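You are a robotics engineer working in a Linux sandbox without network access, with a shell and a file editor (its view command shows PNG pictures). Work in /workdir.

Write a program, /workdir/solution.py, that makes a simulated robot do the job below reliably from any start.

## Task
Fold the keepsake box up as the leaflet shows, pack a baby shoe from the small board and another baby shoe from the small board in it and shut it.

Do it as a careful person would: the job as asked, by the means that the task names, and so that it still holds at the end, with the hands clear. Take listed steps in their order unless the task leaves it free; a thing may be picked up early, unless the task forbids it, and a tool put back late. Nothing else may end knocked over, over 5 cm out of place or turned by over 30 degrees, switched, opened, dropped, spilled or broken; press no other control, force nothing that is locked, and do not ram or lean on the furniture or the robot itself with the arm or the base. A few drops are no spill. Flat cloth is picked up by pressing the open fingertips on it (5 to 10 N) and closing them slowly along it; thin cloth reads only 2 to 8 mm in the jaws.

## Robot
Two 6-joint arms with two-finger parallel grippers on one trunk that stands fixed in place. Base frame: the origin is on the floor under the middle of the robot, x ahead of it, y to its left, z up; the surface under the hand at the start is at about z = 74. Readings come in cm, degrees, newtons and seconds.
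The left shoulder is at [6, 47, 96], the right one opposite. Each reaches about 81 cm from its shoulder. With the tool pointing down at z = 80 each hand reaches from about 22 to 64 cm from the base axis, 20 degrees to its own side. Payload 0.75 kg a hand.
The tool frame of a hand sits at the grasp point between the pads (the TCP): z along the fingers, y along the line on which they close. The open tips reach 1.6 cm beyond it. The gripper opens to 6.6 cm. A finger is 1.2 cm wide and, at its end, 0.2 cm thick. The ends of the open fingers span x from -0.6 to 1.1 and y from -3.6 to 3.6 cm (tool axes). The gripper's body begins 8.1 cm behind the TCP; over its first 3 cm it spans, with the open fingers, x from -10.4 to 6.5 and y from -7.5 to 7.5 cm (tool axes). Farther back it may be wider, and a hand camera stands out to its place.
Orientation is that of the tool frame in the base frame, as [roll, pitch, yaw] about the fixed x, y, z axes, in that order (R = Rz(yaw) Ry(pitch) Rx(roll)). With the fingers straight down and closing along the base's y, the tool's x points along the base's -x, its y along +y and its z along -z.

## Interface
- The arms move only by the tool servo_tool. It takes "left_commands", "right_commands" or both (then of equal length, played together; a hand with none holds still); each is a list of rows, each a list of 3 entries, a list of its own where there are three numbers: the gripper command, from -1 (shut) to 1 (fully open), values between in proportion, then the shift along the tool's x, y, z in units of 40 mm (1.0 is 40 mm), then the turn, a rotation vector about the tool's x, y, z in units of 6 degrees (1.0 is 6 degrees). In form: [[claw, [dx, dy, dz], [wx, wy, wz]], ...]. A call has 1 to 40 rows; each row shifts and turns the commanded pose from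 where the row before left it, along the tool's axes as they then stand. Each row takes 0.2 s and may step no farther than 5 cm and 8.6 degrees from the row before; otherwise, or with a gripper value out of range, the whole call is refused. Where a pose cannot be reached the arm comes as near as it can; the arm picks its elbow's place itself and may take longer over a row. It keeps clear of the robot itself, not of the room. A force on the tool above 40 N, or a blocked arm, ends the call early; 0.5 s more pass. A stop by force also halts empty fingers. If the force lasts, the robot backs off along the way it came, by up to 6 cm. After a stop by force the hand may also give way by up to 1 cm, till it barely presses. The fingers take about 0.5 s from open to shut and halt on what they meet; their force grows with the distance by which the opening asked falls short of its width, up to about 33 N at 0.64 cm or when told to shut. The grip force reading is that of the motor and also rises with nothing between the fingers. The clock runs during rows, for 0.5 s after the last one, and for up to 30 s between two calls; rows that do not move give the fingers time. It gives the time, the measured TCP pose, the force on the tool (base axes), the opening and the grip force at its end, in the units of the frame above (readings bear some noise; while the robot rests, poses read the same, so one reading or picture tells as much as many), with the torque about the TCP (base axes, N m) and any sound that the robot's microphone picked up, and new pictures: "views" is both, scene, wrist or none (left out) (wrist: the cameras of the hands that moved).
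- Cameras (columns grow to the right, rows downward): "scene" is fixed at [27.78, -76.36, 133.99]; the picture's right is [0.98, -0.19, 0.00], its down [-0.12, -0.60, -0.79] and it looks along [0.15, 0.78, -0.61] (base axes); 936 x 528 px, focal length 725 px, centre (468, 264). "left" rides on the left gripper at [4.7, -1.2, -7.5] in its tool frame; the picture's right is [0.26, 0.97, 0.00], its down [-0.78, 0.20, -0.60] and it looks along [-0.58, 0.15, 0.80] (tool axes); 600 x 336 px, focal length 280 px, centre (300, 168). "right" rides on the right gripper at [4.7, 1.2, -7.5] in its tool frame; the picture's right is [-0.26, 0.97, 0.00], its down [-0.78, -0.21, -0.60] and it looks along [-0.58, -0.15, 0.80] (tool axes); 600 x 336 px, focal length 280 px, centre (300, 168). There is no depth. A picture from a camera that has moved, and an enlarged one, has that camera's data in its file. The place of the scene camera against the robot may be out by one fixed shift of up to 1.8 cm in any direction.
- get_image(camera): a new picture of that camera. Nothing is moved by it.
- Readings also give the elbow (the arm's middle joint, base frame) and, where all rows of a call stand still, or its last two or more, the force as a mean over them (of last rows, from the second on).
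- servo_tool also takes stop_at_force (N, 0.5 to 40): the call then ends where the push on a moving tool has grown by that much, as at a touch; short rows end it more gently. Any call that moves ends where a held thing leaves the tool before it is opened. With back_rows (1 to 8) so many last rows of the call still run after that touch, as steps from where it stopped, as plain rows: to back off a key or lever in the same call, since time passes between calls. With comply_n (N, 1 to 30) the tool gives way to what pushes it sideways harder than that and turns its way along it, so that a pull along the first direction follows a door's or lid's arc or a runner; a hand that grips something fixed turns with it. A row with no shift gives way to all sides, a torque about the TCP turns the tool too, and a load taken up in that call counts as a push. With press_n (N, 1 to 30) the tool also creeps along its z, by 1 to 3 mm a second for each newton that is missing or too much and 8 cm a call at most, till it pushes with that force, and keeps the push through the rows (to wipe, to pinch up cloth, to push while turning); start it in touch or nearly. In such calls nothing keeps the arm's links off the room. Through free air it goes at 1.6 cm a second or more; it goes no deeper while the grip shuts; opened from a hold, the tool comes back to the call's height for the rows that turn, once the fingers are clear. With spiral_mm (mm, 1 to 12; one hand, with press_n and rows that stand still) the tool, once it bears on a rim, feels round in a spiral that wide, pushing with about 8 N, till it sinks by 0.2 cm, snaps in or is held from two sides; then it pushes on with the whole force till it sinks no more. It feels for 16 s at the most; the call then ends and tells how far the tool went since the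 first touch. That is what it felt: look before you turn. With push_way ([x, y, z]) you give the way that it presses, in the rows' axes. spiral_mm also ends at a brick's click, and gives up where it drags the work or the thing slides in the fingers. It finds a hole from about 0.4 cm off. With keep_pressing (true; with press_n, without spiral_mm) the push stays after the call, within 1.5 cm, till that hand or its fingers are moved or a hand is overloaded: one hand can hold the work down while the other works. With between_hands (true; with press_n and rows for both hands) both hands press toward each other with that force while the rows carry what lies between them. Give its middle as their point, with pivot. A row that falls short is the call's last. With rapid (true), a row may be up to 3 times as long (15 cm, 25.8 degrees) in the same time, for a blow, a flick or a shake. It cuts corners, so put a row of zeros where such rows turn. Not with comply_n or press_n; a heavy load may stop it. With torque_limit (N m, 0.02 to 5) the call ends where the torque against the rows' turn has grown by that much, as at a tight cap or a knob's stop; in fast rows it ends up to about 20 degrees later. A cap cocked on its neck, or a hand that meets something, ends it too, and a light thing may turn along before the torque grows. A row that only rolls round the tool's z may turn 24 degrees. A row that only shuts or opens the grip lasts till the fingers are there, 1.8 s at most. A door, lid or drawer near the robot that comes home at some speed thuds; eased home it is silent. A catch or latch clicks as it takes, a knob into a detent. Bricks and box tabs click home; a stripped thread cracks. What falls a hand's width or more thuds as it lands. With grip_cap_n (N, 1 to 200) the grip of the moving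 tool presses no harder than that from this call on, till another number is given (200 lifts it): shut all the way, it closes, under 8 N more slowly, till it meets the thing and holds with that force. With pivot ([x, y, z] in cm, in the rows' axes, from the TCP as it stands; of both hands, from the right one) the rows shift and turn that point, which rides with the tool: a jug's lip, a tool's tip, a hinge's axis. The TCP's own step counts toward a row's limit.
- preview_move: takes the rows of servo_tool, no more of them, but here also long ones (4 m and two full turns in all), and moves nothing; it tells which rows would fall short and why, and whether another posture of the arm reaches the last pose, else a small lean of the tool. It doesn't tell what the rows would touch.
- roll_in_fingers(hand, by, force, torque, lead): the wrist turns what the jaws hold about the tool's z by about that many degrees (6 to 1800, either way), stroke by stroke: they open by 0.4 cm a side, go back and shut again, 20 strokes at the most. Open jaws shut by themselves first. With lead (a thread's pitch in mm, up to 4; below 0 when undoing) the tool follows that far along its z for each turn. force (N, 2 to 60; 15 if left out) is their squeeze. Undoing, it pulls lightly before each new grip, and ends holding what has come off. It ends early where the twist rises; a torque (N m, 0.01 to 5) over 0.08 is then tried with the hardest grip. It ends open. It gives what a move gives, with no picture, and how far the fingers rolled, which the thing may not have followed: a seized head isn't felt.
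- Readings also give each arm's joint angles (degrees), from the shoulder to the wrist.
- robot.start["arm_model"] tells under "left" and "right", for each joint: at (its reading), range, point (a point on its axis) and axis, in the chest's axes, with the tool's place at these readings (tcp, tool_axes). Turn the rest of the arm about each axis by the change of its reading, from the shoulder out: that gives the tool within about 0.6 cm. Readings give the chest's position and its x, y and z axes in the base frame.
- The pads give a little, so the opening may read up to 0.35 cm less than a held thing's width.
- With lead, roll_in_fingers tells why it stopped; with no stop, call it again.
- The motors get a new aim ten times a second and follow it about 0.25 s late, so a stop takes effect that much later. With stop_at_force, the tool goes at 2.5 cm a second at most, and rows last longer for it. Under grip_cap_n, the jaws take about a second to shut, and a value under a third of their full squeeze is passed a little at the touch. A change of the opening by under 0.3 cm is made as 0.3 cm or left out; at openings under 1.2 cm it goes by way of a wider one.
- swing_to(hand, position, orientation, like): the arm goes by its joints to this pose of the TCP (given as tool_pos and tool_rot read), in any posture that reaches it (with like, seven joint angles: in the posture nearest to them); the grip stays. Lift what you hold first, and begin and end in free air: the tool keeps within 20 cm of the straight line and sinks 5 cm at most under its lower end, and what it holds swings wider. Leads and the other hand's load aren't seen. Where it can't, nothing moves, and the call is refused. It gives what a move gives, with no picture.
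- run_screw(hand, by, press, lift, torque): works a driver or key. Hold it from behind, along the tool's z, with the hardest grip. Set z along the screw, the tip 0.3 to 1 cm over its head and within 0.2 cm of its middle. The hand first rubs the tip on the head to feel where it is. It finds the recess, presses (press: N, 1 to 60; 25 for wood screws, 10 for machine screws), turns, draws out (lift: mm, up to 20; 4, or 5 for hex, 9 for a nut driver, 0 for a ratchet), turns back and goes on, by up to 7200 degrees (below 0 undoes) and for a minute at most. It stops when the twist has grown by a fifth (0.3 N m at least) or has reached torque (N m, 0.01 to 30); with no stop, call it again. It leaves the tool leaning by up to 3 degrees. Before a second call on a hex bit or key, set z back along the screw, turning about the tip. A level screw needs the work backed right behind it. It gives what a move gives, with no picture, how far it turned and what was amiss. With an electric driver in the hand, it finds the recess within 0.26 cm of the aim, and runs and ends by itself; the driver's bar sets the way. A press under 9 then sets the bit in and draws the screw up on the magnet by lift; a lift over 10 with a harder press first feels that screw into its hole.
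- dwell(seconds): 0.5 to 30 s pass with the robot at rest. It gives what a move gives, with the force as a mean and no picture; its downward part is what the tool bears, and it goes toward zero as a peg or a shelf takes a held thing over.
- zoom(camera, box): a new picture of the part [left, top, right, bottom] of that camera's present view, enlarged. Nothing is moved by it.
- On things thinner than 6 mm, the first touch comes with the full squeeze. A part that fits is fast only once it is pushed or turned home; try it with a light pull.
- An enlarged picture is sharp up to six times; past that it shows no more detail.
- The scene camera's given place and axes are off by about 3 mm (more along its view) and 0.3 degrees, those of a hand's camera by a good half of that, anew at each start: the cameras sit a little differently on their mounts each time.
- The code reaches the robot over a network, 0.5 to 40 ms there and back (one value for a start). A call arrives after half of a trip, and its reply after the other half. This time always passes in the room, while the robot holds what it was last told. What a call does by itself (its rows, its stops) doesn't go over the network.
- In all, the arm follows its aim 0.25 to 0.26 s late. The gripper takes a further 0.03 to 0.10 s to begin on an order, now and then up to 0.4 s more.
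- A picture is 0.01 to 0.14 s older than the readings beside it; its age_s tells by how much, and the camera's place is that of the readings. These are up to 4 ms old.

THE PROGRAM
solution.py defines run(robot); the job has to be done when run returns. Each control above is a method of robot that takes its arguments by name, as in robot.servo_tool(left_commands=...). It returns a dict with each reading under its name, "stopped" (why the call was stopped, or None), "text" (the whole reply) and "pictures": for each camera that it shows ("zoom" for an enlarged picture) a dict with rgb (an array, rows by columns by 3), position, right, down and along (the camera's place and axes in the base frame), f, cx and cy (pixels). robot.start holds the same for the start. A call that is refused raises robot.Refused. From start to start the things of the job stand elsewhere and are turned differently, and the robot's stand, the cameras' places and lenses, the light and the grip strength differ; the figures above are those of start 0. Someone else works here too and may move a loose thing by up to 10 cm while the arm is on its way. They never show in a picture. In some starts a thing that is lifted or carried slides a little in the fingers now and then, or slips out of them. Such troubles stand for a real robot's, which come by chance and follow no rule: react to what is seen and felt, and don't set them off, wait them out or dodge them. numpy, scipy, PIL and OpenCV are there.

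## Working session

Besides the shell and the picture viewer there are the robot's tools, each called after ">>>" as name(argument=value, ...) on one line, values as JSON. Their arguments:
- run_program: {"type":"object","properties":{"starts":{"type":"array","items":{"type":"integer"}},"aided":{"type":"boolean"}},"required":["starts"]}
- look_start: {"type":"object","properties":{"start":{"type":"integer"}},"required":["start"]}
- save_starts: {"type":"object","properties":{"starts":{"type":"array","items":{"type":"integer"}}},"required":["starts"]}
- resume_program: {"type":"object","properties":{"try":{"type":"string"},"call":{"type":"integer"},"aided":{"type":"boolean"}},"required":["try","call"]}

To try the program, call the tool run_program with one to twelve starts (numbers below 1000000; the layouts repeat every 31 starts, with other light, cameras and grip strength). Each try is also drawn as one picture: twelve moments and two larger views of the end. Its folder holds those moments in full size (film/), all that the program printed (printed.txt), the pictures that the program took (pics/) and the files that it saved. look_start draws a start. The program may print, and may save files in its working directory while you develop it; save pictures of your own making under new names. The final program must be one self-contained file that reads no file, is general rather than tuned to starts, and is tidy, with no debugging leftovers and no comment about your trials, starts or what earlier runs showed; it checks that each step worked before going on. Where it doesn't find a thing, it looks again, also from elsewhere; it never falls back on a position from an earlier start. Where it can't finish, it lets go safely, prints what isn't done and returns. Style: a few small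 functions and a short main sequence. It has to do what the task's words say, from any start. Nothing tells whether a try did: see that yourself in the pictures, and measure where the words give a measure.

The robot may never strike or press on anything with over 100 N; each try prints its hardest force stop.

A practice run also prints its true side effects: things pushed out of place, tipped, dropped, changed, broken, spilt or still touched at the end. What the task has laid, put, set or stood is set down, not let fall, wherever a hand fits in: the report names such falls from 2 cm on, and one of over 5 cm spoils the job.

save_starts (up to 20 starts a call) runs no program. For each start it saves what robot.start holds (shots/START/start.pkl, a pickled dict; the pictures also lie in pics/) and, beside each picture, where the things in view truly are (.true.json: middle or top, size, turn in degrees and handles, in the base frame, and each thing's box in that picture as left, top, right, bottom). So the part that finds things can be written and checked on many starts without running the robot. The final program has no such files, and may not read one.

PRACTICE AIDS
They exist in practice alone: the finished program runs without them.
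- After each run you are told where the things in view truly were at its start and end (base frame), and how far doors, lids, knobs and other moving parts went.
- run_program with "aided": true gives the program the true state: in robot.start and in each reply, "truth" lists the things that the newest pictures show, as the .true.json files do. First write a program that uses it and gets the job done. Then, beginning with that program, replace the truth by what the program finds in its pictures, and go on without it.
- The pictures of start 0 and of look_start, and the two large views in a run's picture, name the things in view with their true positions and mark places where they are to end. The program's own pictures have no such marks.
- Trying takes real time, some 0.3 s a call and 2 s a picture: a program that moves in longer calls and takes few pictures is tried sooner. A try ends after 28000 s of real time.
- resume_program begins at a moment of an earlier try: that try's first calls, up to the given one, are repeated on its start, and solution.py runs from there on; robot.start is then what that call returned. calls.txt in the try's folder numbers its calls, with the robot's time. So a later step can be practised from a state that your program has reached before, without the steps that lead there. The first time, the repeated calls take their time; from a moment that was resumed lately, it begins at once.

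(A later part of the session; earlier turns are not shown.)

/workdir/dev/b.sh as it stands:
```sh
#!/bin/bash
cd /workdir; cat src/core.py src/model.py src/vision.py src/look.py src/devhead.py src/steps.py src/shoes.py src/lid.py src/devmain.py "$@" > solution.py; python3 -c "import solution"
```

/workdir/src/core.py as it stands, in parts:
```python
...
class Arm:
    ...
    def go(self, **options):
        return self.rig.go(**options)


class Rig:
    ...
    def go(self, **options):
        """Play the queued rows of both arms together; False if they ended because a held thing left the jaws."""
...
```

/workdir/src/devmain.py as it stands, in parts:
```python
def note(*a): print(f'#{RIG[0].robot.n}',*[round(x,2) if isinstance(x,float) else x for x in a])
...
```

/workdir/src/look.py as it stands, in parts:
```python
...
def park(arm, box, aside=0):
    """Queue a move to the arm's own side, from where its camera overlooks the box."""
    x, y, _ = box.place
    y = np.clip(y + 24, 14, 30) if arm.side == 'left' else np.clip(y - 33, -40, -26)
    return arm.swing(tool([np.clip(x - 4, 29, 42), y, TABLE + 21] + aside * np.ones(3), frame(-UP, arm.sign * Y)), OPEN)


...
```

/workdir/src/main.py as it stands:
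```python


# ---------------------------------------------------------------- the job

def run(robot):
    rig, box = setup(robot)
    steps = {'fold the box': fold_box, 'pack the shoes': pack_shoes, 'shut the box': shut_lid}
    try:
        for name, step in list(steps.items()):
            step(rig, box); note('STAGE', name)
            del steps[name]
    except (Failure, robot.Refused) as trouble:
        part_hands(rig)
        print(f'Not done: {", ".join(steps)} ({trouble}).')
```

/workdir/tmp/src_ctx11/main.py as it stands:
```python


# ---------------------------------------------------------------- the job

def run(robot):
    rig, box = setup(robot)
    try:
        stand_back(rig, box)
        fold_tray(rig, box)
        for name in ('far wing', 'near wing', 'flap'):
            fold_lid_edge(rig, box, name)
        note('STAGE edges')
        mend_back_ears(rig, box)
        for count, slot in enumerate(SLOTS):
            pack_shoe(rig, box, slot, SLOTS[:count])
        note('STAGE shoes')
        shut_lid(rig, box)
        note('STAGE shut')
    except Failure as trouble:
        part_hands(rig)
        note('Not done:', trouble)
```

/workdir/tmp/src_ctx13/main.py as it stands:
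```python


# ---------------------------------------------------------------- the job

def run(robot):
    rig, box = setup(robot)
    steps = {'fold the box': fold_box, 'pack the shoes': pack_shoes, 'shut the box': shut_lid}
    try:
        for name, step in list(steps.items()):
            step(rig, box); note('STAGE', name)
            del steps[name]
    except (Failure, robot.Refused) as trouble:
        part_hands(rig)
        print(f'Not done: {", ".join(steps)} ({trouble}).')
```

>>> run_program(starts=[541,105], aided=true)

```text
start 541: the program ran to its end; ended at 306 s after 209 calls; force stops 1, the hardest at 40 N; side effects: none; picture: runs/088_start541/film.png
truly, at the start (base frame, cm): keepsake box middle [38.4, -8.5, 74.1], turned 166.0 degrees; baby shoe middle [47.4, 23.2, 76.2], turned -83.0 degrees; keepsake box inside top [38.3, -8.7, 74.3], turned 166.0 degrees; baby shoe middle [33.5, 22.1, 76.2], turned -88.0 degrees; small board middle [40.4, 22.7, 74.2], turned -86.0 degrees; keepsake box inner wall middle [42.6, 8.0, 74.1], turned to 0.0 degrees (shut 90.0, open 0.0); keepsake box wall top middle [41.9, 5.1, 74.1], turned to -0.0 degrees (shut 90.0, open 0.0); keepsake box right front ear middle [30.5, 4.6, 74.1], turned to -0.0 degrees (shut 90.0, open 0.0); keepsake box back wall middle [35.6, -19.1, 74.1], turned to -0.0 degrees (shut 90.0, open 0.0); keepsake box right back ear middle [25.1, -16.2, 74.1], turned to 0.0 degrees (shut 90.0, open 0.0); keepsake box right side middle [27.8, -5.8, 74.1], turned to -0.0 degrees (shut 90.0, open 0.0); keepsake box front wall middle [41.1, 2.1, 74.1], turned to -0.0 degrees (shut 90.0, open 0.0); keepsake box left back ear middle [46.2, -21.6, 74.1], turned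 to 0.0 degrees (shut 90.0, open 0.0); keepsake box lid middle [33.1, -29.2, 74.1], turned to 0.0 degrees (shut 90.0, open 0.0); keepsake box left side middle [48.9, -11.2, 74.1], turned to -0.0 degrees (shut 90.0, open 0.0); keepsake box right lid wing middle [23.5, -27.0, 74.1], turned to 0.0 degrees (shut 90.0, open 0.0)
truly, at the end (base frame, cm): keepsake box middle [34.3, -8.0, 74.1], turned 163.0 degrees; baby shoe middle [47.4, 23.2, 76.2], turned -83.0 degrees; keepsake box inside top [34.2, -8.1, 74.3], turned 163.0 degrees; baby shoe middle [33.5, 22.1, 76.2], turned -88.0 degrees; keepsake box lid flap middle [25.3, -37.9, 74.2], turned to 0.6 degrees (shut 90.0, open 0.0); keepsake box lid middle [28.2, -28.4, 74.1], turned to -0.0 degrees (shut 90.0, open 0.0); keepsake box right front ear middle [26.9, 5.5, 74.2], turned to 0.1 degrees (shut 90.0, open 0.0); keepsake box left lid wing middle [37.5, -31.5, 74.2], turned to 0.3 degrees (shut 90.0, open 0.0); keepsake box inner wall middle [39.2, 8.4, 74.2], turned to 0.1 degrees (shut 90.0, open 0.0); small board middle [40.4, 22.7, 74.2], turned -86.0 degrees; keepsake box wall top middle [38.3, 5.5, 74.2], turned to 0.5 degrees (shut 90.0, open 0.0); keepsake box front wall middle [37.4, 2.5, 74.1], turned to -0.0 degrees (shut 90.0, open 0.0); keepsake box right lid wing middle [18.7, -25.9, 74.2], turned to 0.4 degrees (shut 90.0, open 0.0); keepsake box back wall middle [31.2, -18.4, 74.1], turned to 0.0 degrees (shut 90.0, open 0.0); keepsake box right side middle [23.8, -4.8, 74.2], turned to 0.1 degrees (shut 90.0, open 0.0); keepsake box left back ear middle [41.6, -21.4, 74.2], turned to 0.1 degrees (shut 90.0, open 0.0)
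truly, parts that move: keepsake box inner wall turns from 90 (shut) to 0 (open) degrees: 0 at the start, 0 to 0.3 on the way, 0.1 at the end; keepsake box wall top turns from 90 (shut) to 0 (open) degrees: -0 at the start, -0.3 to 1.2 on the way, 0.5 at the end; keepsake box right front ear turns from 90 (shut) to 0 (open) degrees: -0 at the start, -0 to 0.1 on the way, 0.1 at the end; keepsake box back wall turns from 90 (shut) to 0 (open) degrees: -0 at the start, -0.1 to -0 on the way, 0 at the end; keepsake box right back ear turns from 90 (shut) to 0 (open) degrees: 0 at the start, 0 to 0.2 on the way, 0.2 at the end; keepsake box right side turns from 90 (shut) to 0 (open) degrees: -0 at the start, -0 to 0.1 on the way, 0.1 at the end; keepsake box front wall turns from 90 (shut) to 0 (open) degrees: -0 at the start, -0.1 to -0 on the way, -0 at the end; keepsake box left back ear turns from 90 (shut) to 0 (open) degrees: 0 at the start, 0 to 0.1 on the way, 0.1 at the end

start 105: the program ran to its end; ended at 315 s after 216 calls; force stops 3, the hardest at 40 N; side effects: none; picture: runs/088_start105/film.png
truly, at the start (base frame, cm): keepsake box middle [42.2, -7.6, 74.1], turned -166.0 degrees; baby shoe middle [32.8, 32.8, 76.2], turned -111.0 degrees; keepsake box inside top [42.3, -7.7, 74.3], turned -166.0 degrees; baby shoe middle [46.0, 28.2, 76.2], turned -106.0 degrees; keepsake box right front ear middle [29.1, 0.3, 74.1], turned to -0.0 degrees (shut 90.0, open 0.0); keepsake box right side middle [31.6, -10.2, 74.1], turned to -0.0 degrees (shut 90.0, open 0.0); small board middle [39.4, 30.5, 74.2], turned -109.0 degrees; keepsake box front wall middle [39.6, 3.0, 74.1], turned to -0.0 degrees (shut 90.0, open 0.0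); keepsake box wall top middle [38.9, 6.0, 74.1], turned to -0.0 degrees (shut 90.0, open 0.0); keepsake box inner wall middle [38.1, 9.0, 74.1], turned to -0.0 degrees (shut 90.0, open 0.0); keepsake box right back ear middle [34.2, -20.6, 74.1], turned to 0.0 degrees (shut 90.0, open 0.0); keepsake box back wall middle [44.8, -18.2, 74.1], turned to -0.0 degrees (shut 90.0, open 0.0); keepsake box left front ear middle [50.2, 5.5, 74.1], turned to -0.0 degrees (shut 90.0, open 0.0); keepsake box left side middle [52.8, -5.0, 74.1], turned to -0.0 degrees (shut 90.0, open 0.0); keepsake box right lid wing middle [37.9, -31.0, 74.1], turned to 0.0 degrees (shut 90.0, open 0.0); keepsake box left back ear middle [55.4, -15.4, 74.1], turned to 0.0 degrees (shut 90.0, open 0.0)
truly, at the end (base frame, cm): keepsake box middle [37.4, -12.1, 74.2], turned -163.0 degrees; baby shoe middle [32.8, 32.8, 76.2], turned -111.0 degrees; keepsake box inside top [37.4, -12.3, 74.3], turned -163.0 degrees; baby shoe middle [46.0, 28.2, 76.2], turned -106.0 degrees; keepsake box right lid wing middle [34.5, -35.7, 74.2], turned to 0.4 degrees (shut 90.0, open 0.0); keepsake box inner wall middle [32.3, 4.1, 74.2], turned to 0.2 degrees (shut 90.0, open 0.0); keepsake box wall top middle [33.2, 1.2, 74.2], turned to 0.6 degrees (shut 90.0, open 0.0); keepsake box lid middle [43.8, -32.5, 74.1], turned to 0.1 degrees (shut 90.0, open 0.0); keepsake box lid flap middle [46.7, -42.0, 74.2], turned to 0.5 degrees (shut 90.0, open 0.0); keepsake box right back ear middle [30.2, -25.7, 74.2], turned to 0.2 degrees (shut 90.0, open 0.0); keepsake box front wall middle [34.1, -1.7, 74.1], turned to 0.0 degrees (shut 90.0, open 0.0); keepsake box left front ear middle [44.5, 1.4, 74.2], turned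 to 0.1 degrees (shut 90.0, open 0.0); red network plug middle [36.3, -59.6, 75.8], turned 0.0 degrees; small board middle [39.4, 30.5, 74.2], turned -109.0 degrees; keepsake box back wall middle [40.6, -22.6, 74.2], turned to -0.1 degrees (shut 90.0, open 0.0); keepsake box right front ear middle [23.7, -5.1, 74.2], turned to 0.1 degrees (shut 90.0, open 0.0)
truly, parts that move: keepsake box right front ear turns from 90 (shut) to 0 (open) degrees: -0 at the start, -0 to 0.1 on the way, 0.1 at the end; keepsake box right side turns from 90 (shut) to 0 (open) degrees: -0 at the start, -0 to 0.1 on the way, 0.1 at the end; keepsake box front wall turns from 90 (shut) to 0 (open) degrees: -0 at the start, -0.1 to 0.1 on the way, 0 at the end; keepsake box wall top turns from 90 (shut) to 0 (open) degrees: -0 at the start, -0.3 to 0.8 on the way, 0.6 at the end; keepsake box inner wall turns from 90 (shut) to 0 (open) degrees: -0 at the start, -0 to 0.3 on the way, 0.2 at the end; keepsake box right back ear turns from 90 (shut) to 0 (open) degrees: 0 at the start, 0 to 0.2 on the way, 0.2 at the end; keepsake box back wall turns from 90 (shut) to 0 (open) degrees: -0 at the start, -0.2 to -0 on the way, -0.1 at the end; keepsake box left front ear turns from 90 (shut) to 0 (open) degrees: -0 at the start, -0 to 0.2 on the way, 0.1 at the end
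```

```bash
cd /workdir; for d in runs/088*; do echo "== $d"; grep -E "RESULT|TROUBLE|STOP|held" $d/log.txt | cut -c1-230; done
```

```text
== runs/088_start105
#31 held [-2.1 10.6  0.7] [ -4.1 -19.1   0.4] [ 0.5  0.3 20.1] [-0.8  0.6 19. ]
RESULT {} to [39.6 -7.2 14.6] got [39.3 -8.2 14.9] | asked [-2.9  0. ] slip [0.  0.7] | asked [-3.  0.] slip [0.1 1.3]
#48 held [ 1.  10.6  0.7] [ -4.  -19.1   0.4] [ 1.7  0.2 18.2] [ 0.1  2.1 17. ]
RESULT {'width': 2} to [36.3 -8.2 14.9] got [36.3 -8.7 14.9] | asked [-2.9 -0. ] slip [-0.5  0.3] | asked [-2.9 -0. ] slip [0.1 0.5]
#65 held [ 3.9 10.7  0.7] [ -3.6 -19.    0.4] [ 0.3  2.3 21.1] [-0.1  0.5 18.8]
RESULT {'width': 6.6} to [33.3 -8.7 14.9] got [33.8 -8.8 15.4] | asked [-2.9 -0. ] slip [-0.3  0.3] | asked [-2.9 -0. ] slip [-0.9 -0. ]
#80 held [ 3.6 10.5  0.8] [ -4.  -19.1   0.5] [ 1.  -2.8 17.7] [-1.2 -0.2 19.4]
RESULT {'extra': 12} to [36.8 -8.8 15.4] got [37.1 -9.3 15.4] | asked [3.1 0. ] slip [-0.3  0.2] | asked [3. 0.] slip [-0.1  0.6]
#98 held [ 3.3 10.6  0.7] [ -3.9 -18.9   0.5] [ 1.4 -1.2 16.6] [ 1.8 -0.4 19.6]
RESULT {'extra': -8} to [34.1 -9.3 15.4] got [34.2 -9.5 16.6] | asked [-2.9 -0. ] slip [-0.   0.1] | asked [-3. -0.] slip [-0.6  0. ]
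#114 held [ 3.4 10.6  0.7] [ -4.  -19.3   0.4] [ 0.1  1.1 20.4] [ 0.6  0.  20.9]
RESULT {'roll': 7} to [37.2 -9.5 16.6] got [37.7 -9.8 16.4] | asked [3.1 0. ] slip [-0.1  0.1] | asked [ 3. -0.] slip [0.  0.3]
#132 held [ 2.9 10.8  0.8] [ -4.  -19.    0.4] [-0.7  0.5 20.1] [ 1.5 -0.7 18.3]
RESULT {'roll': -7} to [34.7 -9.8 16.4] got [ 35.2 -10.   16.7] | asked [-2.9 -0. ] slip [-0.5  0.4] | asked [-3. -0.] slip [-0.7 -0. ]
#147 held [ 2.6 10.6  0.7] [ -3.9 -18.9   0.4] [-0.9  0.9 22.6] [ 1.3 -2.5 20.9]
STOP 149 stopped in row 3 (right hand): the force on the tool passed its limit at 40 N (the readings are from after the stop); the commanded pose is now the me
TROUBLE {'spin': 35} a move was stopped: stopped in row 3 (right hand): the force on the tool passed its limit at 40 N (the readings are from after the stop); the commanded pose is now the measured one
#162 held [ 4.2 10.5  0.7] [ -4.  -19.    0.4] [ 1.9 -3.8 16.1] [ 0.9 -0.2 20.3]
RESULT {'spin': -35} to [ 33.2 -10.5  17.1] got [ 32.9 -11.1  17.8] | asked [-3.   0.1] slip [-0.4  0.3] | asked [-3.   0.1] slip [0.  0.7]
#180 held [2.9 3.5 0.9] [ -3.9 -19.    0.4] [ 0.1  0.7 20.2] [ 1.8  0.2 16.6]
STOP 181 stopped in row 4 (right hand): the force on the tool passed its limit at 40 N (the readings are from after the stop); the commanded pose is now the me
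TROUBLE {'v': (4, -19)} a move was stopped: stopped in row 4 (right hand): the force on the tool passed its limit at 40 N (the readings are from after the stop); the commanded pose is now the measured one
#194 held [ 3.8 16.8  0.6] [ -4.  -18.9   0.4] [-0.1 -1.1 19.7] [ 1.9  1.1 22.1]
STOP 196 stopped in row 3 (left hand): the force on the tool passed its limit at 40 N (the readings are from after the stop); the commanded pose is now the mea
TROUBLE {'v': (17, -19)} a move was stopped: stopped in row 3 (left hand): the force on the tool passed its limit at 40 N (the readings are from after the stop); the commanded pose is now the measured one
#209 held [ 3.6 10.7  0.8] [ -4.  -18.9   0.4] [ 1.   0.1 18.8] [-0.7 -0.5 19.4]
RESULT {} to [ 37.4 -11.6  18.4] got [ 37.9 -11.8  18.1] | asked [3.1 0. ] slip [-0.4  0.1] | asked [3. 0.] slip [-0.2  0.1]
== runs/088_start541
#31 held [-3.1 10.8  0.6] [  4.  -19.    0.3] [ 2.7 -0.8 16.4] [ 2.  -1.1 19.6]
RESULT {} to [ 35.1  -8.7 -14. ] got [ 36.1  -8.6 -14.2] | asked [-2.9 -0. ] slip [-0.7  0.1] | asked [-2.9 -0. ] slip [-0.8 -0.2]
#45 held [-1.1 10.7  0.6] [  4.  -19.    0.3] [ 2.8 -2.5 15.6] [ 1.4 -0.4 18.3]
RESULT {'width': 2} to [ 33.1  -8.6 -14.2] got [ 34.   -8.5 -14.5] | asked [-2.8 -0.1] slip [-1.5 -0.3] | asked [-2.9 -0.1] slip [-0.9 -0.2]
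#62 held [-2.4 10.7  0.5] [  4.1 -19.    0.3] [-1.6  0.8 20.2] [ 1.8 -0.1 19. ]
RESULT {'width': 6.6} to [ 37.   -8.5 -14.5] got [ 37.3  -8.5 -14.2] | asked [ 3.1 -0. ] slip [ 0.  -0.1] | asked [ 3.1 -0. ] slip [ 0.2 -0.1]
#80 held [-2.3 10.8  0.6] [  4.  -18.9   0.4] [ 2.6 -2.3 16.7] [ 0.  -2.3 18.4]
RESULT {'extra': 12} to [ 34.3  -8.5 -14.2] got [ 35.5  -8.3 -14.2] | asked [-2.8 -0.1] slip [-1.3 -0.1] | asked [-2.9 -0.1] slip [-1.1 -0.3]
#94 held [-3.6 10.9  0.4] [  3.6 -18.8   0.3] [ 1.4 -0.7 16.2] [ 2.1  0.9 16.4]
RESULT {'extra': -8} to [ 38.5  -8.3 -14.2] got [ 38.9  -8.4 -14.4] | asked [3.2 0.1] slip [-0.2 -0. ] | asked [3.1 0.1] slip [-0.1 -0. ]
#108 held [-4.  10.9  0.5] [  3.2 -19.1   0.3] [ 0.7 -0.7 18.2] [ 4.  -0.2 12.1]
RESULT {'roll': 7} to [ 35.9  -8.4 -14.4] got [ 36.9  -8.3 -14.4] | asked [-2.9  0. ] slip [-1.2 -0. ] | asked [-3.  0.] slip [-1.  -0.4]
#122 held [-2.  10.8  0.5] [  3.9 -18.9   0.3] [ 1.8 -1.1 20. ] [ 1.4 -0.8 15.7]
RESULT {'roll': -7} to [ 33.9  -8.3 -14.4] got [ 34.9  -8.1 -14.8] | asked [-2.8 -0.1] slip [-1.9 -0.5] | asked [-2.9 -0.1] slip [-0.9 -0.3]
#139 held [-3.2 10.8  0.5] [  4.  -19.    0.3] [ 1.6 -2.1 16.1] [ 0.7  0.5 16.7]
RESULT {'spin': 35} to [ 37.9  -8.1 -14.8] got [ 38.5  -8.2 -14.9] | asked [3.2 0. ] slip [-0.4  0. ] | asked [3.2 0. ] slip [-0.2  0. ]
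#153 held [-3.7 10.7  0.5] [  3.8 -18.9   0.3] [ 1.6 -1.6 16.5] [ 0.7  1.  18.1]
RESULT {'spin': -35} to [ 35.5  -8.2 -14.9] got [ 36.5  -8.  -15.7] | asked [-2.9 -0.1] slip [-1.5 -0.5] | asked [-3.  -0.1] slip [-0.9 -0.3]
#170 held [-0.   3.7  0.6] [  3.9 -19.    0.3] [ 1.1  0.4 17.9] [ 1.9 -1.4 17.2]
RESULT {'v': (4, -19)} to [ 33.5  -8.  -15.7] got [ 35.   -7.9 -16.6] | asked [-2.8 -0.1] slip [-2.1 -0.3] | asked [-2.9 -0.1] slip [-1.4  0.2]
#187 held [-4.  16.9  0.4] [  4.  -19.    0.3] [ 0.9 -1.6 17.7] [ 2.6 -1.2 15.2]
STOP 189 stopped in row 3 (left hand): the force on the tool passed its limit at 40 N (the readings are from after the stop); the commanded pose is now the mea
TROUBLE {'v': (17, -19)} a move was stopped: stopped in row 3 (left hand): the force on the tool passed its limit at 40 N (the readings are from after the stop); the commanded pose is now the measured one
#202 held [-1.7 10.9  0.5] [  3.9 -19.    0.3] [ 0.1  1.3 20.3] [ 1.  -2.1 22.2]
RESULT {} to [ 33.1  -8.1 -16.3] got [ 34.   -8.1 -16.3] | asked [-2.8 -0.1] slip [-0.8  0.2] | asked [-2.9 -0.1] slip [-0.7 -0. ]
```

```bash
cd /workdir; dev/b.sh src/main.py
```

```text
(no output)
```

>>> run_program(starts=[104,573], aided=true)

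```text
start 104: the program ran to its end; ended at 1299 s after 740 calls; force stops 0; side effects: none; picture: runs/089_start104/film.png
truly, at the start (base frame, cm): keepsake box middle [48.2, -8.9, 74.1], turned 170.0 degrees; baby shoe middle [52.5, 24.5, 76.2], turned -88.0 degrees; keepsake box inside top [48.2, -9.1, 74.3], turned 170.0 degrees; baby shoe middle [38.5, 24.7, 76.2], turned -93.0 degrees; keepsake box right side middle [37.4, -7.1, 74.1], turned to -0.0 degrees (shut 90.0, open 0.0); keepsake box right back ear middle [35.6, -17.7, 74.1], turned to 0.0 degrees (shut 90.0, open 0.0); small board middle [45.5, 24.7, 74.2], turned -91.0 degrees; keepsake box back wall middle [46.3, -19.7, 74.1], turned to -0.0 degrees (shut 90.0, open 0.0); keepsake box right front ear middle [39.3, 3.5, 74.1], turned to -0.0 degrees (shut 90.0, open 0.0); keepsake box right lid wing middle [34.9, -28.6, 74.1], turned to 0.0 degrees (shut 90.0, open 0.0); keepsake box inner wall middle [51.1, 7.9, 74.1], turned to -0.0 degrees (shut 90.0, open 0.0); keepsake box wall top middle [50.5, 4.9, 74.1], turned to -0.0 degrees (shut 90.0, open 0.0); keepsake box front wall middle [50.0, 1.9, 74.1], turned to -0.0 degrees (shut 90.0, open 0.0); keepsake box lid middle [44.6, -29.9, 74.1], turned to 0.0 degrees (shut 90.0, open 0.0); keepsake box left side middle [58.9, -10.8, 74.1], turned to -0.0 degrees (shut 90.0, open 0.0); keepsake box left back ear middle [57.1, -21.4, 74.1], turned to 0.0 degrees (shut 90.0, open 0.0)
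truly, at the end (base frame, cm): keepsake box wall top middle [34.9, 4.4, 79.7], turned to 82.5 degrees (shut 90.0, open 0.0); keepsake box front wall middle [34.9, 4.7, 76.9], turned to 89.5 degrees (shut 90.0, open 0.0); keepsake box inner wall middle [34.9, 4.0, 77.0], turned to 96.7 degrees (shut 90.0, open 0.0); small board middle [45.5, 24.4, 74.2], turned -91.0 degrees; keepsake box lid middle [34.9, -4.1, 79.4], turned to 94.1 degrees (shut 90.0, open 0.0); keepsake box right side middle [26.7, -3.4, 76.9], turned to 89.9 degrees (shut 90.0, open 0.0); keepsake box right lid wing middle [27.2, -3.8, 77.3], turned to 91.6 degrees (shut 90.0, open 0.0); keepsake box back wall middle [34.8, -11.7, 76.9], turned to 87.8 degrees (shut 90.0, open 0.0); keepsake box left side middle [43.0, -3.5, 76.9], turned to 89.6 degrees (shut 90.0, open 0.0); red network plug middle [46.3, -64.6, 75.8], turned 0.0 degrees
truly, parts that move: keepsake box right side turns from 90 (shut) to 0 (open) degrees: -0 at the start, -0 to 154.9 on the way, 89.9 at the end; keepsake box right back ear turns from 90 (shut) to 0 (open) degrees: 0 at the start, -59.8 to 154.1 on the way, 89.5 at the end; keepsake box back wall turns from 90 (shut) to 0 (open) degrees: -0 at the start, -1.6 to 90.5 on the way, 87.8 at the end; keepsake box right front ear turns from 90 (shut) to 0 (open) degrees: -0 at the start, -59.9 to 154.2 on the way, 89.6 at the end; keepsake box right lid wing turns from 90 (shut) to 0 (open) degrees: 0 at the start, 0 to 160.3 on the way, 91.6 at the end; keepsake box inner wall turns from 90 (shut) to 0 (open) degrees: -0 at the start, -0 to 109.3 on the way, 96.7 at the end; keepsake box wall top turns from 90 (shut) to 0 (open) degrees: -0 at the start, -0.1 to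 98.3 on the way, 82.5 at the end; keepsake box front wall turns from 90 (shut) to 0 (open) degrees: -0 at the start, -3.3 to 90.5 on the way, 89.5 at the end

start 573: the program ran to its end; ended at 1284 s after 726 calls; force stops 0; side effects: none; picture: runs/089_start573/film.png
truly, at the start (base frame, cm): keepsake box middle [42.7, -6.3, 74.1], turned -166.0 degrees; baby shoe middle [32.0, 23.7, 76.2], turned -84.0 degrees; keepsake box inside top [42.7, -6.5, 74.3], turned -166.0 degrees; baby shoe middle [45.9, 25.6, 76.2], turned -79.0 degrees; keepsake box right side middle [32.1, -9.0, 74.1], turned to -0.0 degrees (shut 90.0, open 0.0); small board middle [39.0, 24.7, 74.2], turned -82.0 degrees; keepsake box right back ear middle [34.7, -19.4, 74.1], turned to 0.0 degrees (shut 90.0, open 0.0); keepsake box right front ear middle [29.5, 1.4, 74.1], turned to -0.0 degrees (shut 90.0, open 0.0); keepsake box back wall middle [45.4, -16.9, 74.1], turned to -0.0 degrees (shut 90.0, open 0.0); keepsake box front wall middle [40.1, 4.3, 74.1], turned to -0.0 degrees (shut 90.0, open 0.0); keepsake box inner wall middle [38.6, 10.2, 74.1], turned to -0.0 degrees (shut 90.0, open 0.0); keepsake box wall top middle [39.3, 7.3, 74.1], turned to -0.0 degrees (shut 90.0, open 0.0); keepsake box left side middle [53.3, -3.7, 74.1], turned to -0.0 degrees (shut 90.0, open 0.0); keepsake box left front ear middle [50.7, 6.7, 74.1], turned to -0.0 degrees (shut 90.0, open 0.0); keepsake box right lid wing middle [38.4, -29.7, 74.1], turned to 0.0 degrees (shut 90.0, open 0.0); keepsake box left back ear middle [55.9, -14.1, 74.1], turned to 0.0 degrees (shut 90.0, open 0.0)
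truly, at the end (base frame, cm): keepsake box wall top middle [35.9, 3.5, 79.7], turned to 80.8 degrees (shut 90.0, open 0.0); small board middle [39.0, 24.5, 74.2], turned -82.0 degrees; keepsake box front wall middle [35.9, 3.9, 76.9], turned to 89.6 degrees (shut 90.0, open 0.0); keepsake box inner wall middle [35.9, 3.2, 77.0], turned to 98.4 degrees (shut 90.0, open 0.0); keepsake box lid flap middle [35.9, 2.7, 77.0], turned to 86.3 degrees (shut 90.0, open 0.0); keepsake box lid middle [35.7, -5.0, 79.5], turned to 93.6 degrees (shut 90.0, open 0.0); keepsake box right side middle [27.5, -4.1, 76.9], turned to 89.5 degrees (shut 90.0, open 0.0); keepsake box right lid wing middle [28.0, -4.6, 77.3], turned to 90.6 degrees (shut 90.0, open 0.0); keepsake box back wall middle [35.5, -12.6, 76.9], turned to 87.8 degrees (shut 90.0, open 0.0); keepsake box left side middle [43.9, -4.5, 76.9], turned to 89.6 degrees (shut 90.0, open 0.0); red network plug middle [41.3, -64.6, 75.8], turned 0.0 degrees; black power plug middle [36.5, -69.3, 75.8], turned 0.0 degrees
truly, parts that move: keepsake box right side turns from 90 (shut) to 0 (open) degrees: -0 at the start, -0 to 151.1 on the way, 89.5 at the end; keepsake box right back ear turns from 90 (shut) to 0 (open) degrees: 0 at the start, -43.2 to 152.9 on the way, 89.5 at the end; keepsake box right front ear turns from 90 (shut) to 0 (open) degrees: -0 at the start, -43.2 to 153.8 on the way, 89.6 at the end; keepsake box back wall turns from 90 (shut) to 0 (open) degrees: -0 at the start, -0.9 to 90.4 on the way, 87.8 at the end; keepsake box front wall turns from 90 (shut) to 0 (open) degrees: -0 at the start, -2.5 to 90.5 on the way, 89.6 at the end; keepsake box inner wall turns from 90 (shut) to 0 (open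) degrees: -0 at the start, -0 to 109.1 on the way, 98.4 at the end; keepsake box wall top turns from 90 (shut) to 0 (open) degrees: -0 at the start, -0 to 98 on the way, 80.8 at the end; keepsake box left side turns from 90 (shut) to 0 (open) degrees: -0 at the start, -0 to 157.5 on the way, 89.6 at the end
```

```bash
cd /workdir; for d in runs/089*; do echo "== $d"; grep -E "TROUBLE|LOST|STOP|SHORT|Not done|thud" $d/log.txt | grep -v "left the tool" | cut -c1-200;  grep -E "^#[0-9]+ (down|push|walked) " $d/log.txt | cut -c1-110; done
```

```text
== runs/089_start104
#63 down [11.4 -3.   0.9] F[-4.6 -4.9 18. ] w6.4  [35.3, -9.6, 0.0]
#64 down [11.3 -3.   0.9] F[-3.5 -3.3  9.3] w6.57  [35.3, -9.6, 0.0]
#65 push [11.1 -3.1  0.8] F[10.3 -0.9 12.7] w6.59  [35.2, -9.6, 0.0]
#85 walked g-0.10 [10.5 -2.6  1.8] F[10.   1.1 -3. ] w6.59 fw=10 [35.0, -9.6, -1.0]
#132 down [-11.6   2.7   0.5] F[-3.3  4.9 10.8] w6.59  [40.1, -8.3, -12.0]
#133 push [-10.2   2.8   0.5] F[-4.6  0.8 12.9] w6.59  [40.2, -8.3, -12.0]
#153 walked g0.99 [-9.4  2.3  1.6] F[-8.2  3.5 -0.7] w6.59 nw=12 [40.6, -8.5, -13.0]
#305 down [ 1.6 17.3  0.5] F[-0.3  1.   8.2] w6.57  [34.8, -8.9, 0.0]
#306 push [ 1.7 16.5  0.4] F[ 0.7 10.1 13. ] w6.59  [34.8, -8.9, 0.0]
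#379 down [-4.   7.8  0.9] F[ 0.1 -0.3  9.3] w0.92 nfe=90 front=90 inner=100 top=81 fw=90 fbe=90 nw=90 nbe=91 
#416 down [ 10.1 -23.    0.8] F[-5.6 -4.7 19.3] w6.36  [33.0, 6.6, 0.0]
#417 down [ 10.1 -23.    0.8] F[-2.1 -1.5  7.8] w6.57  [33.0, 6.6, 0.0]
#418 push [  9.6 -23.2   0.8] F[11.9  2.5 13.1] w6.59  [33.0, 6.6, 0.0]
#438 walked g0.23 [  9.  -22.6   1.7] F[10.9  1.5 -3. ] w6.59 fwg=12 [33.0, 6.6, -1.0]
#486 down [-10.  -23.1   0.5] F[ 1.1 -2.7 11.3] w6.57  [32.5, 5.1, 20.0]
#487 down [ -9.9 -23.1   0.6] F[0.8 0.1 3.9] w6.54  [32.5, 5.1, 20.0]
#488 push [ -9.  -23.    0.6] F[-6.8 -2.7 13.5] w6.59  [32.6, 5.2, 21.0]
#508 walked g1.73 [ -7.5 -22.6   1.5] F[-10.   -7.1  -1. ] w6.59 nwg=14 [32.9, 5.6, 23.0]
#555 down [  0.3 -31.3   0.7] F[-3.5 -1.9 17.8] w6.59  [32.0, 6.0, 9.0]
#556 down [  0.3 -31.3   0.7] F[ 0.5 -0.8  7.4] w6.58  [32.0, 6.0, 9.0]
#557 push [  0.2 -30.5   0.7] F[ 1.9 -9.  13.2] w6.59  [32.0, 6.1, 9.0]
#577 walked g0.29 [ -0.5 -30.    1.6] F[-1.8 -8.6  0.3] w6.59 flap=12 [32.0, 6.1, 8.0]
#708 push [-0.  -6.6  8.5] F[1.2 0.  3.2] w6.59 lid=50 back=90 nbe=90 fbe=90 fwg=98 nwg=92 flap=54 [34.7, -4.4
== runs/089_start573
#63 down [11.2 -2.7  0.5] F[-5.7 -5.7 13.5] w6.47  [36.2, -9.0, 3.0]
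#64 push [10.8 -2.8  0.4] F[ 9.   0.2 14.5] w6.61  [36.2, -9.0, 3.0]
#84 walked g1.21 [ 9.2 -2.5  1.4] F[12.1  2.9 -2.4] w6.61 fw=10 [35.5, -9.2, 1.0]
#131 down [-11.6   2.7   0.3] F[-1.6  3.1  8.4] w6.58  [41.1, -7.9, -12.0]
#132 push [-10.6   2.8   0.2] F[-9.   4.8 15.4] w6.61  [41.2, -8.0, -13.0]
#152 walked g0.58 [-9.9  2.2  1.2] F[-9.   3.3  0.6] w6.61 nw=10 [41.6, -8.2, -13.0]
#292 down [ 1.6 17.3  0.2] F[-0.7  0.6  3.4] w6.55  [35.6, -8.5, 0.0]
#293 push [ 1.8 16.5  0.2] F[-0.2  9.3 14.5] w6.61  [35.6, -8.5, 0.0]
#367 down [-3.9  7.7  1.1] F[ 1.7 -2.9 10. ] w0.9 nfe=90 front=90 inner=100 top=80 fw=90 fbe=90 nw=90 ffe=90 n
#368 down [-3.9  7.7  1. ] F[ 1.8 -1.7 12.1] w0.93 nfe=90 front=90 inner=100 top=80 fw=90 fbe=90 nw=90 ffe=90 
#405 down [ 10.2 -23.    0.4] F[-4.1 -1.4 13.4] w6.5  [33.7, 7.1, 0.0]
#406 push [  9.5 -23.1   0.4] F[ 8.6  1.6 12.2] w6.61  [33.7, 7.1, 0.0]
#426 walked g0.85 [  8.4 -22.4   1.3] F[ 9.9  1.3 -2.7] w6.61 fwg=10 [33.8, 7.0, -1.0]
#474 down [-10.2 -23.    0.4] F[-1.4 -1.7 14.2] w6.61  [33.2, 5.6, 20.0]
#475 push [ -9.4 -22.9   0.4] F[-9.7 -2.6 12.5] w6.61  [33.2, 5.6, 20.0]
#495 walked g0.77 [ -8.4 -22.3   1.4] F[-8.9 -4.8 -0.1] w6.61 nwg=13 [33.3, 5.7, 22.0]
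#542 down [ -0.1 -31.2   0.4] F[-2.4  0.4 10. ] w6.58  [32.7, 6.5, 8.0]
#543 push [  0.1 -30.2   0.4] F[ 2.2 -6.  12.9] w6.61  [32.7, 6.5, 8.0]
#563 walked g0.46 [ -0.7 -29.8   1.2] F[-1.3 -7.4  0.1] w6.61 flap=11 [32.7, 6.6, 8.0]
#694 push [ 0.2 -6.6  8.9] F[ 2.3 -0.2  2.6] w6.58 lid=44 back=90 fbe=90 nbe=90 fwg=99 flap=53 nwg=91 [35.4, -
```

```bash
cd /workdir; for f in src/m?.py src/x[1-7].py; do echo "== $f"; head -c 700 $f; done; grep -l "has been moved" runs/*/log.txt | head -20; nproc; uptime
```

```text
== src/m1.py
def run(robot):
    rig,box=setup(robot)
    stand_back(rig,box)
    fold_tray(rig,box)
    for name in ('far wing','near wing','flap'): fold_lid_edge(rig,box,name)
    note('STAGE edges')
== src/m2.py
def run(robot):
    rig,box=setup(robot); refresh(rig,box)
    if getattr(robot,'fake',0)==1: box.angles.update({'far wall':63,'near wall':63}); park(rig.left); park(rig.right).go()
    fold_ears(rig,box); log('EARS')
    fold_front(rig,box); log('FRONT')
== src/m3.py
def run(robot):
    rig,box=setup(robot); box.angles.update(LOCKED); box.locked.update(LOCKED)
    pack_shoes(rig,box); note('STAGE shoes'); stand_back(rig,box)
== src/m4.py
def run(robot):
    rig,box=setup(robot,dict(LOCKED,**{'far back ear':88,'near back ear':88,'far wing':97,'near wing':97,'flap':53}),[32,6.5,8]); box.angles.update(LOCKED); box.locked.update(LOCKED)
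    box.angles.update({'far wing':96,'near wing':96}); box.locked.update(['far wing','near wing'])
    if FAKE: stand_back(rig,box)
    shut_lid(rig,box); note('STAGE shut'); rig.wait(30); stand_back(rig,box,'lid')
== src/x1.py
def run(robot):
    rig,box=setup(robot); left,right=rig.arms
    park(rig.left); park(rig.right).go(); refresh(rig,box)
    def lg(t):
        B=np.linalg.inv(placed(*truth(rig.last)['place']))
        print(t,truth(rig.last)['place'],box.place,*[f"{a.side} {apply(B@a.pose(),TIP)} err{apply(a.pose(),TIP)-apply(a.goal(),TIP)} F{np.array(a.reading('ft_force'))}" for a in rig.arms])
    for F,place in ((7,[35,-9,0]),(11,[41,-8,-5]),(9,[35,-4,0])):
        look(rig,box)
        spots={left:((0,11),15),right:((-3,-19),15)}
        for arm,(spot,lean) in spots.items(): hover(arm,holding(box,arm,spot,lean),0)
        rig.go(); lg('hover')
        for arm,(spot,lean) in spots.items(): press(arm,hol== src/x2.py
def ang(name): 
    return truth(RIG[0].last).get(name,-99)
def trial(box,arm,name,lean,along,path,camera=-1,gain=.7,down=1.5,verbose=0,land=.1):
    point,out,span=crease(name); B=box.frame()
    hinge=apply(B,(point+along*lean)*[1,1,0]); out,lean=B[:3,:3]@out,B[:3,:3]@lean
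    upright=frame(-UP,camera*lean)
    mid=upright.T@(OPEN/2*out); half=upright.T@(.5*lean)
    def low(T): return min(apply(T,TIP+mid+half)[2],apply(T,TIP+mid-half)[2])
    def hand(p,tilt,roll,yaw):
        R=rot(yaw*np.cross(lean,out))@rot(tilt*np.cross(UP,out))@rot(roll*np.cross(UP,lean))@upright
        G=tool(p,R,mid)
        return pose((p[2]-low(G))*UP)@G
    edge=hinge+span*out; s=''
    _,t,r,y,push,_=path[0]
 == src/x3.py
def run(robot):
    rig,box=setup(robot); left,right=rig.arms; D=[]; rng=np.random.default_rng(1)
    for k in range(4):
        P={right:[(46,-12),(30,-10),(38,-38),(44,-25)][k],left:[(30,16),(44,22),(36,18),(30,30)][k]}
        for a in rig.arms: a.free=True; a.swing(tool([*P[a],84],leaning(a.sign*Y,12,a.sign*Y)),3)
        rig.go()
        q0={a:a.aim.copy() for a in rig.arms}
        for a in rig.arms: a.free=False
        v={a:rng.choice([-1,1],6) for a in rig.arms}
        for i in range(30):
            for a in rig.arms:
                flip=(rng.random(6)<.22); v[a]=np.where(flip,-v[a],v[a]); v[a]=np.where(np.abs(a.aim-q0[a])>4,-np.sign(a.aim-q0[a]),v[a])
                q=a.aim+v[a== src/x4.py
def run(robot):
    rig,box=setup(robot); left,right=rig.arms; arm=right; name='far wall'
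    B=box.frame(); P=apply(B,crease(name)[0]); ax=-B[:3,1]
    def T(): return truth(rig.last)
    G0=arm.pose(); tip=apply(G0,TIP+[0,0,0])+3.3*B[:3,0]
    def at(d): return pose(apply(about(P,d*ax),tip)-tip)@G0
    arm.free=False
    for over,wait in ((0,10),(0,30),(0,30),(12,0),(12,10),(12,30),(20,0),(20,20)):
        if over or wait!=10:
            for d in np.linspace(-60,over,9): arm.to(at(d))
            arm.stay(rows=2).go()
        a=T()[name]
        if wait: rig.last=rig.robot.dwell(seconds=wait)
        b=T()[name]; e=T().get('far front ear'),T().get('far back ear')
        for d in np.linsp== src/x5.py
TRAY={'far wall':90,'near wall':90,'far front ear':90,'near front ear':90,'far back ear':88,'near back ear':88,'front':90,'top':80,'inner':99}
def run(robot):
    rig,box=setup(robot); refresh(rig,box)
    box.angles.update(TRAY); box.angles.update({'far wing':100,'near wing':94})
    if FAKE:
        box.place=np.array([32.5,6.7,8.]); park(rig.left); park(rig.right).go()
    box.angles["flap"]=52
    shut_lid(rig,box)
== src/x6.py
def run(robot):
    robot=Counted(robot); rig=Rig(robot); RIG[:]=[rig]
    box=spot_box(View(robot.start['pictures']['scene'])); RIG.append(box); print(box.place,truth(robot.start).get('place'))
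    views=survey(rig,box); n=len(views)
    SURVEY[:]=[(30,9,-19,10,215,0),(42,13,-23,18,170,-10),(33,15,-25,14,110,-25),(45,10,-20,16,100,-20),(30,10,-20,18,40,0),(36,14,-20,10,90,8)]
    views+=survey(rig,box)
    if not FAKE: keep('cal',views,n=n,place=box.place,truth=truth(rig.last))
== src/x7.py
def run(robot):
    rig,box=setup(robot)
    stand_back(rig,box); drag(rig,box,[35,-9,0])
2
 03:11:31 up 17:00,  0 users,  load average: 0.32, 0.13, 0.10
```

```bash
cd /workdir; cat src/main.py > src/x10.py; cat >> src/x10.py <<'E'

_move_box=move_box; SEEN=[]; RNG=[]
def move_box(rig, box, place, slack=1):
    caller=sys._getframe(1)
    if not RNG: RNG.append(np.random.default_rng(int(abs(rig.start['right_tool_pos'][0])*100)))
    key=(caller.f_code.co_firstlineno, caller.f_locals.get('name'))
    if key in SEEN: return _move_box(rig, box, place, slack)
    SEEN.append(key); rng=RNG[0]
    if rng.random()<.3: return _move_box(rig, box, place, slack)
    for _ in range(200):
        a=rng.uniform(0,2*np.pi); d=np.r_[rng.uniform(5,10)*np.array([np.cos(a),np.sin(a)]),rng.uniform(-15,15)]
        p=place+d
        if 31<p[0]<46 and -22<p[1]<(4 if 'front' in box.locked else -6): break
    else: return _move_box(rig, box, place, slack)
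    note('EMULATE',key,place,d)
    _move_box(rig, box, p, 2.5)
    note('EMULATED',box.place)
    box.place=np.array(place,float)
    for arm in rig.arms: park(arm,box)
    rig.go()
E
dev/b.sh src/x10.py
```

```text
(no output)
```

>>> run_program(starts=[502,509], aided=true)

```text
start 502: the program ran to its end; ended at 1623 s after 900 calls; force stops 0; side effects: none; picture: runs/090_start502/film.png
truly, at the start (base frame, cm): keepsake box middle [37.5, -5.5, 74.1], turned -164.0 degrees; baby shoe middle [36.3, 30.7, 76.2], turned -120.0 degrees; keepsake box inside top [37.5, -5.7, 74.3], turned -164.0 degrees; baby shoe middle [48.7, 24.1, 76.2], turned -115.0 degrees; small board middle [42.5, 27.4, 74.2], turned -118.0 degrees; keepsake box right side middle [27.0, -8.4, 74.1], turned to -0.0 degrees (shut 90.0, open 0.0); keepsake box right front ear middle [24.1, 2.0, 74.1], turned to -0.0 degrees (shut 90.0, open 0.0); keepsake box right back ear middle [29.9, -18.8, 74.1], turned to 0.0 degrees (shut 90.0, open 0.0); keepsake box front wall middle [34.6, 5.0, 74.1], turned to -0.0 degrees (shut 90.0, open 0.0); keepsake box wall top middle [33.7, 8.0, 74.1], turned to -0.0 degrees (shut 90.0, open 0.0); keepsake box back wall middle [40.4, -16.0, 74.1], turned to -0.0 degrees (shut 90.0, open 0.0); keepsake box inner wall middle [32.9, 11.0, 74.1], turned to -0.0 degrees (shut 90.0, open 0.0); keepsake box left side middle [48.0, -2.6, 74.1], turned to -0.0 degrees (shut 90.0, open 0.0); keepsake box left front ear middle [45.1, 7.8, 74.1], turned to -0.0 degrees (shut 90.0, open 0.0); keepsake box right lid wing middle [33.8, -29.0, 74.1], turned to 0.0 degrees (shut 90.0, open 0.0); keepsake box left back ear middle [50.9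, -12.9, 74.1], turned to 0.0 degrees (shut 90.0, open 0.0)
truly, at the end (base frame, cm): keepsake box wall top middle [35.0, 3.5, 79.7], turned to 81.8 degrees (shut 90.0, open 0.0); keepsake box front wall middle [35.0, 3.8, 76.9], turned to 89.5 degrees (shut 90.0, open 0.0); keepsake box inner wall middle [35.0, 3.1, 77.0], turned to 97.3 degrees (shut 90.0, open 0.0); keepsake box lid flap middle [35.0, 2.7, 77.2], turned to 87.0 degrees (shut 90.0, open 0.0); small board middle [42.3, 27.2, 74.2], turned -117.0 degrees; keepsake box lid middle [35.0, -5.1, 79.6], turned to 92.8 degrees (shut 90.0, open 0.0); keepsake box right lid wing middle [27.3, -4.7, 77.4], turned to 91.3 degrees (shut 90.0, open 0.0); keepsake box right side middle [26.8, -4.3, 76.9], turned to 89.7 degrees (shut 90.0, open 0.0); keepsake box back wall middle [34.9, -12.6, 76.9], turned to 87.8 degrees (shut 90.0, open 0.0); keepsake box left side middle [43.1, -4.4, 76.9], turned to 89.8 degrees (shut 90.0, open 0.0); red network plug middle [36.3, -64.6, 75.8], turned 0.0 degrees; black power plug middle [31.5, -69.3, 75.8], turned 0.0 degrees
truly, parts that move: keepsake box right side turns from 90 (shut) to 0 (open) degrees: -0 at the start, -0 to 154 on the way, 89.7 at the end; keepsake box right front ear turns from 90 (shut) to 0 (open) degrees: -0 at the start, -54.5 to 154 on the way, 89.6 at the end; keepsake box right back ear turns from 90 (shut) to 0 (open) degrees: 0 at the start, -54.4 to 153 on the way, 89.5 at the end; keepsake box front wall turns from 90 (shut) to 0 (open) degrees: -0 at the start, -2.5 to 90.5 on the way, 89.5 at the end; keepsake box wall top turns from 90 (shut) to 0 (open) degrees: -0 at the start, -0.1 to 98.3 on the way, 81.8 at the end; keepsake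 box back wall turns from 90 (shut) to 0 (open) degrees: -0 at the start, -1.4 to 90.5 on the way, 87.8 at the end; keepsake box inner wall turns from 90 (shut) to 0 (open) degrees: -0 at the start, -0 to 109.1 on the way, 97.3 at the end; keepsake box left side turns from 90 (shut) to 0 (open) degrees: -0 at the start, -0 to 156.6 on the way, 89.8 at the end

start 509: the program ran to its end; ended at 1759 s after 982 calls; force stops 0; side effects: none; picture: runs/090_start509/film.png
truly, at the start (base frame, cm): keepsake box middle [42.4, -11.6, 74.1], turned 144.0 degrees; baby shoe middle [32.0, 22.4, 76.2], turned -82.0 degrees; keepsake box inside top [42.3, -11.7, 74.3], turned 144.0 degrees; baby shoe middle [45.8, 24.8, 76.2], turned -77.0 degrees; keepsake box back wall middle [36.0, -20.4, 74.1], turned to -0.0 degrees (shut 90.0, open 0.0); keepsake box right side middle [33.5, -5.2, 74.1], turned to -0.0 degrees (shut 90.0, open 0.0); keepsake box right back ear middle [27.2, -13.9, 74.1], turned to 0.0 degrees (shut 90.0, open 0.0); keepsake box left side middle [51.2, -18.0, 74.1], turned to -0.0 degrees (shut 90.0, open 0.0); keepsake box left back ear middle [44.9, -26.7, 74.1], turned to 0.0 degrees (shut 90.0, open 0.0); keepsake box front wall middle [48.8, -2.7, 74.1], turned to -0.0 degrees (shut 90.0, open 0.0); small board middle [38.9, 23.7, 74.2], turned -80.0 degrees; keepsake box lid middle [29.8, -28.8, 74.1], turned to 0.0 degrees (shut 90.0, open 0.0); keepsake box right front ear middle [39.9, 3.5, 74.1], turned to -0.0 degrees (shut 90.0, open 0.0); keepsake box wall top middle [50.6, -0.3, 74.1], turned to -0.0 degrees (shut 90.0, open 0.0); keepsake box right lid wing middle [21.7, -23.3, 74.1], turned to 0.0 degrees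 (shut 90.0, open 0.0); keepsake box left front ear middle [57.5, -9.3, 74.1], turned to -0.0 degrees (shut 90.0, open 0.0)
truly, at the end (base frame, cm): keepsake box wall top middle [35.5, 2.7, 79.7], turned to 81.0 degrees (shut 90.0, open 0.0); small board middle [38.9, 23.2, 74.2], turned -81.0 degrees; keepsake box front wall middle [35.5, 3.1, 76.9], turned to 89.6 degrees (shut 90.0, open 0.0); keepsake box inner wall middle [35.5, 2.3, 77.0], turned to 98.1 degrees (shut 90.0, open 0.0); keepsake box lid flap middle [35.5, 1.9, 77.0], turned to 86.2 degrees (shut 90.0, open 0.0); keepsake box lid middle [35.3, -5.8, 79.4], turned to 93.7 degrees (shut 90.0, open 0.0); keepsake box right side middle [27.2, -4.9, 76.9], turned to 89.6 degrees (shut 90.0, open 0.0); keepsake box right lid wing middle [27.7, -5.4, 77.3], turned to 92.1 degrees (shut 90.0, open 0.0); keepsake box back wall middle [35.1, -13.4, 76.9], turned to 87.8 degrees (shut 90.0, open 0.0); keepsake box left side middle [43.5, -5.3, 76.9], turned to 90.2 degrees (shut 90.0, open 0.0)
truly, parts that move: keepsake box back wall turns from 90 (shut) to 0 (open) degrees: -0 at the start, -1.1 to 90.5 on the way, 87.8 at the end; keepsake box right side turns from 90 (shut) to 0 (open) degrees: -0 at the start, -0 to 149.1 on the way, 89.6 at the end; keepsake box right back ear turns from 90 (shut) to 0 (open) degrees: 0 at the start, -39.1 to 153.1 on the way, 89.5 at the end; keepsake box left side turns from 90 (shut) to 0 (open) degrees: -0 at the start, -0 to 150.8 on the way, 90.2 at the end; keepsake box left back ear turns from 90 (shut) to 0 (open) degrees: 0 at the start, -44.1 to 152 on the way, 89.5 at the end; keepsake box front wall turns from 90 (shut) to 0 (open) degrees: -0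 at the start, -1.9 to 90.5 on the way, 89.6 at the end; keepsake box lid turns from 90 (shut) to 0 (open) degrees: 0 at the start, -0.2 to 93.7 on the way, 93.7 at the end; keepsake box right front ear turns from 90 (shut) to 0 (open) degrees: -0 at the start, -39.1 to 154.4 on the way, 89.6 at the end
```

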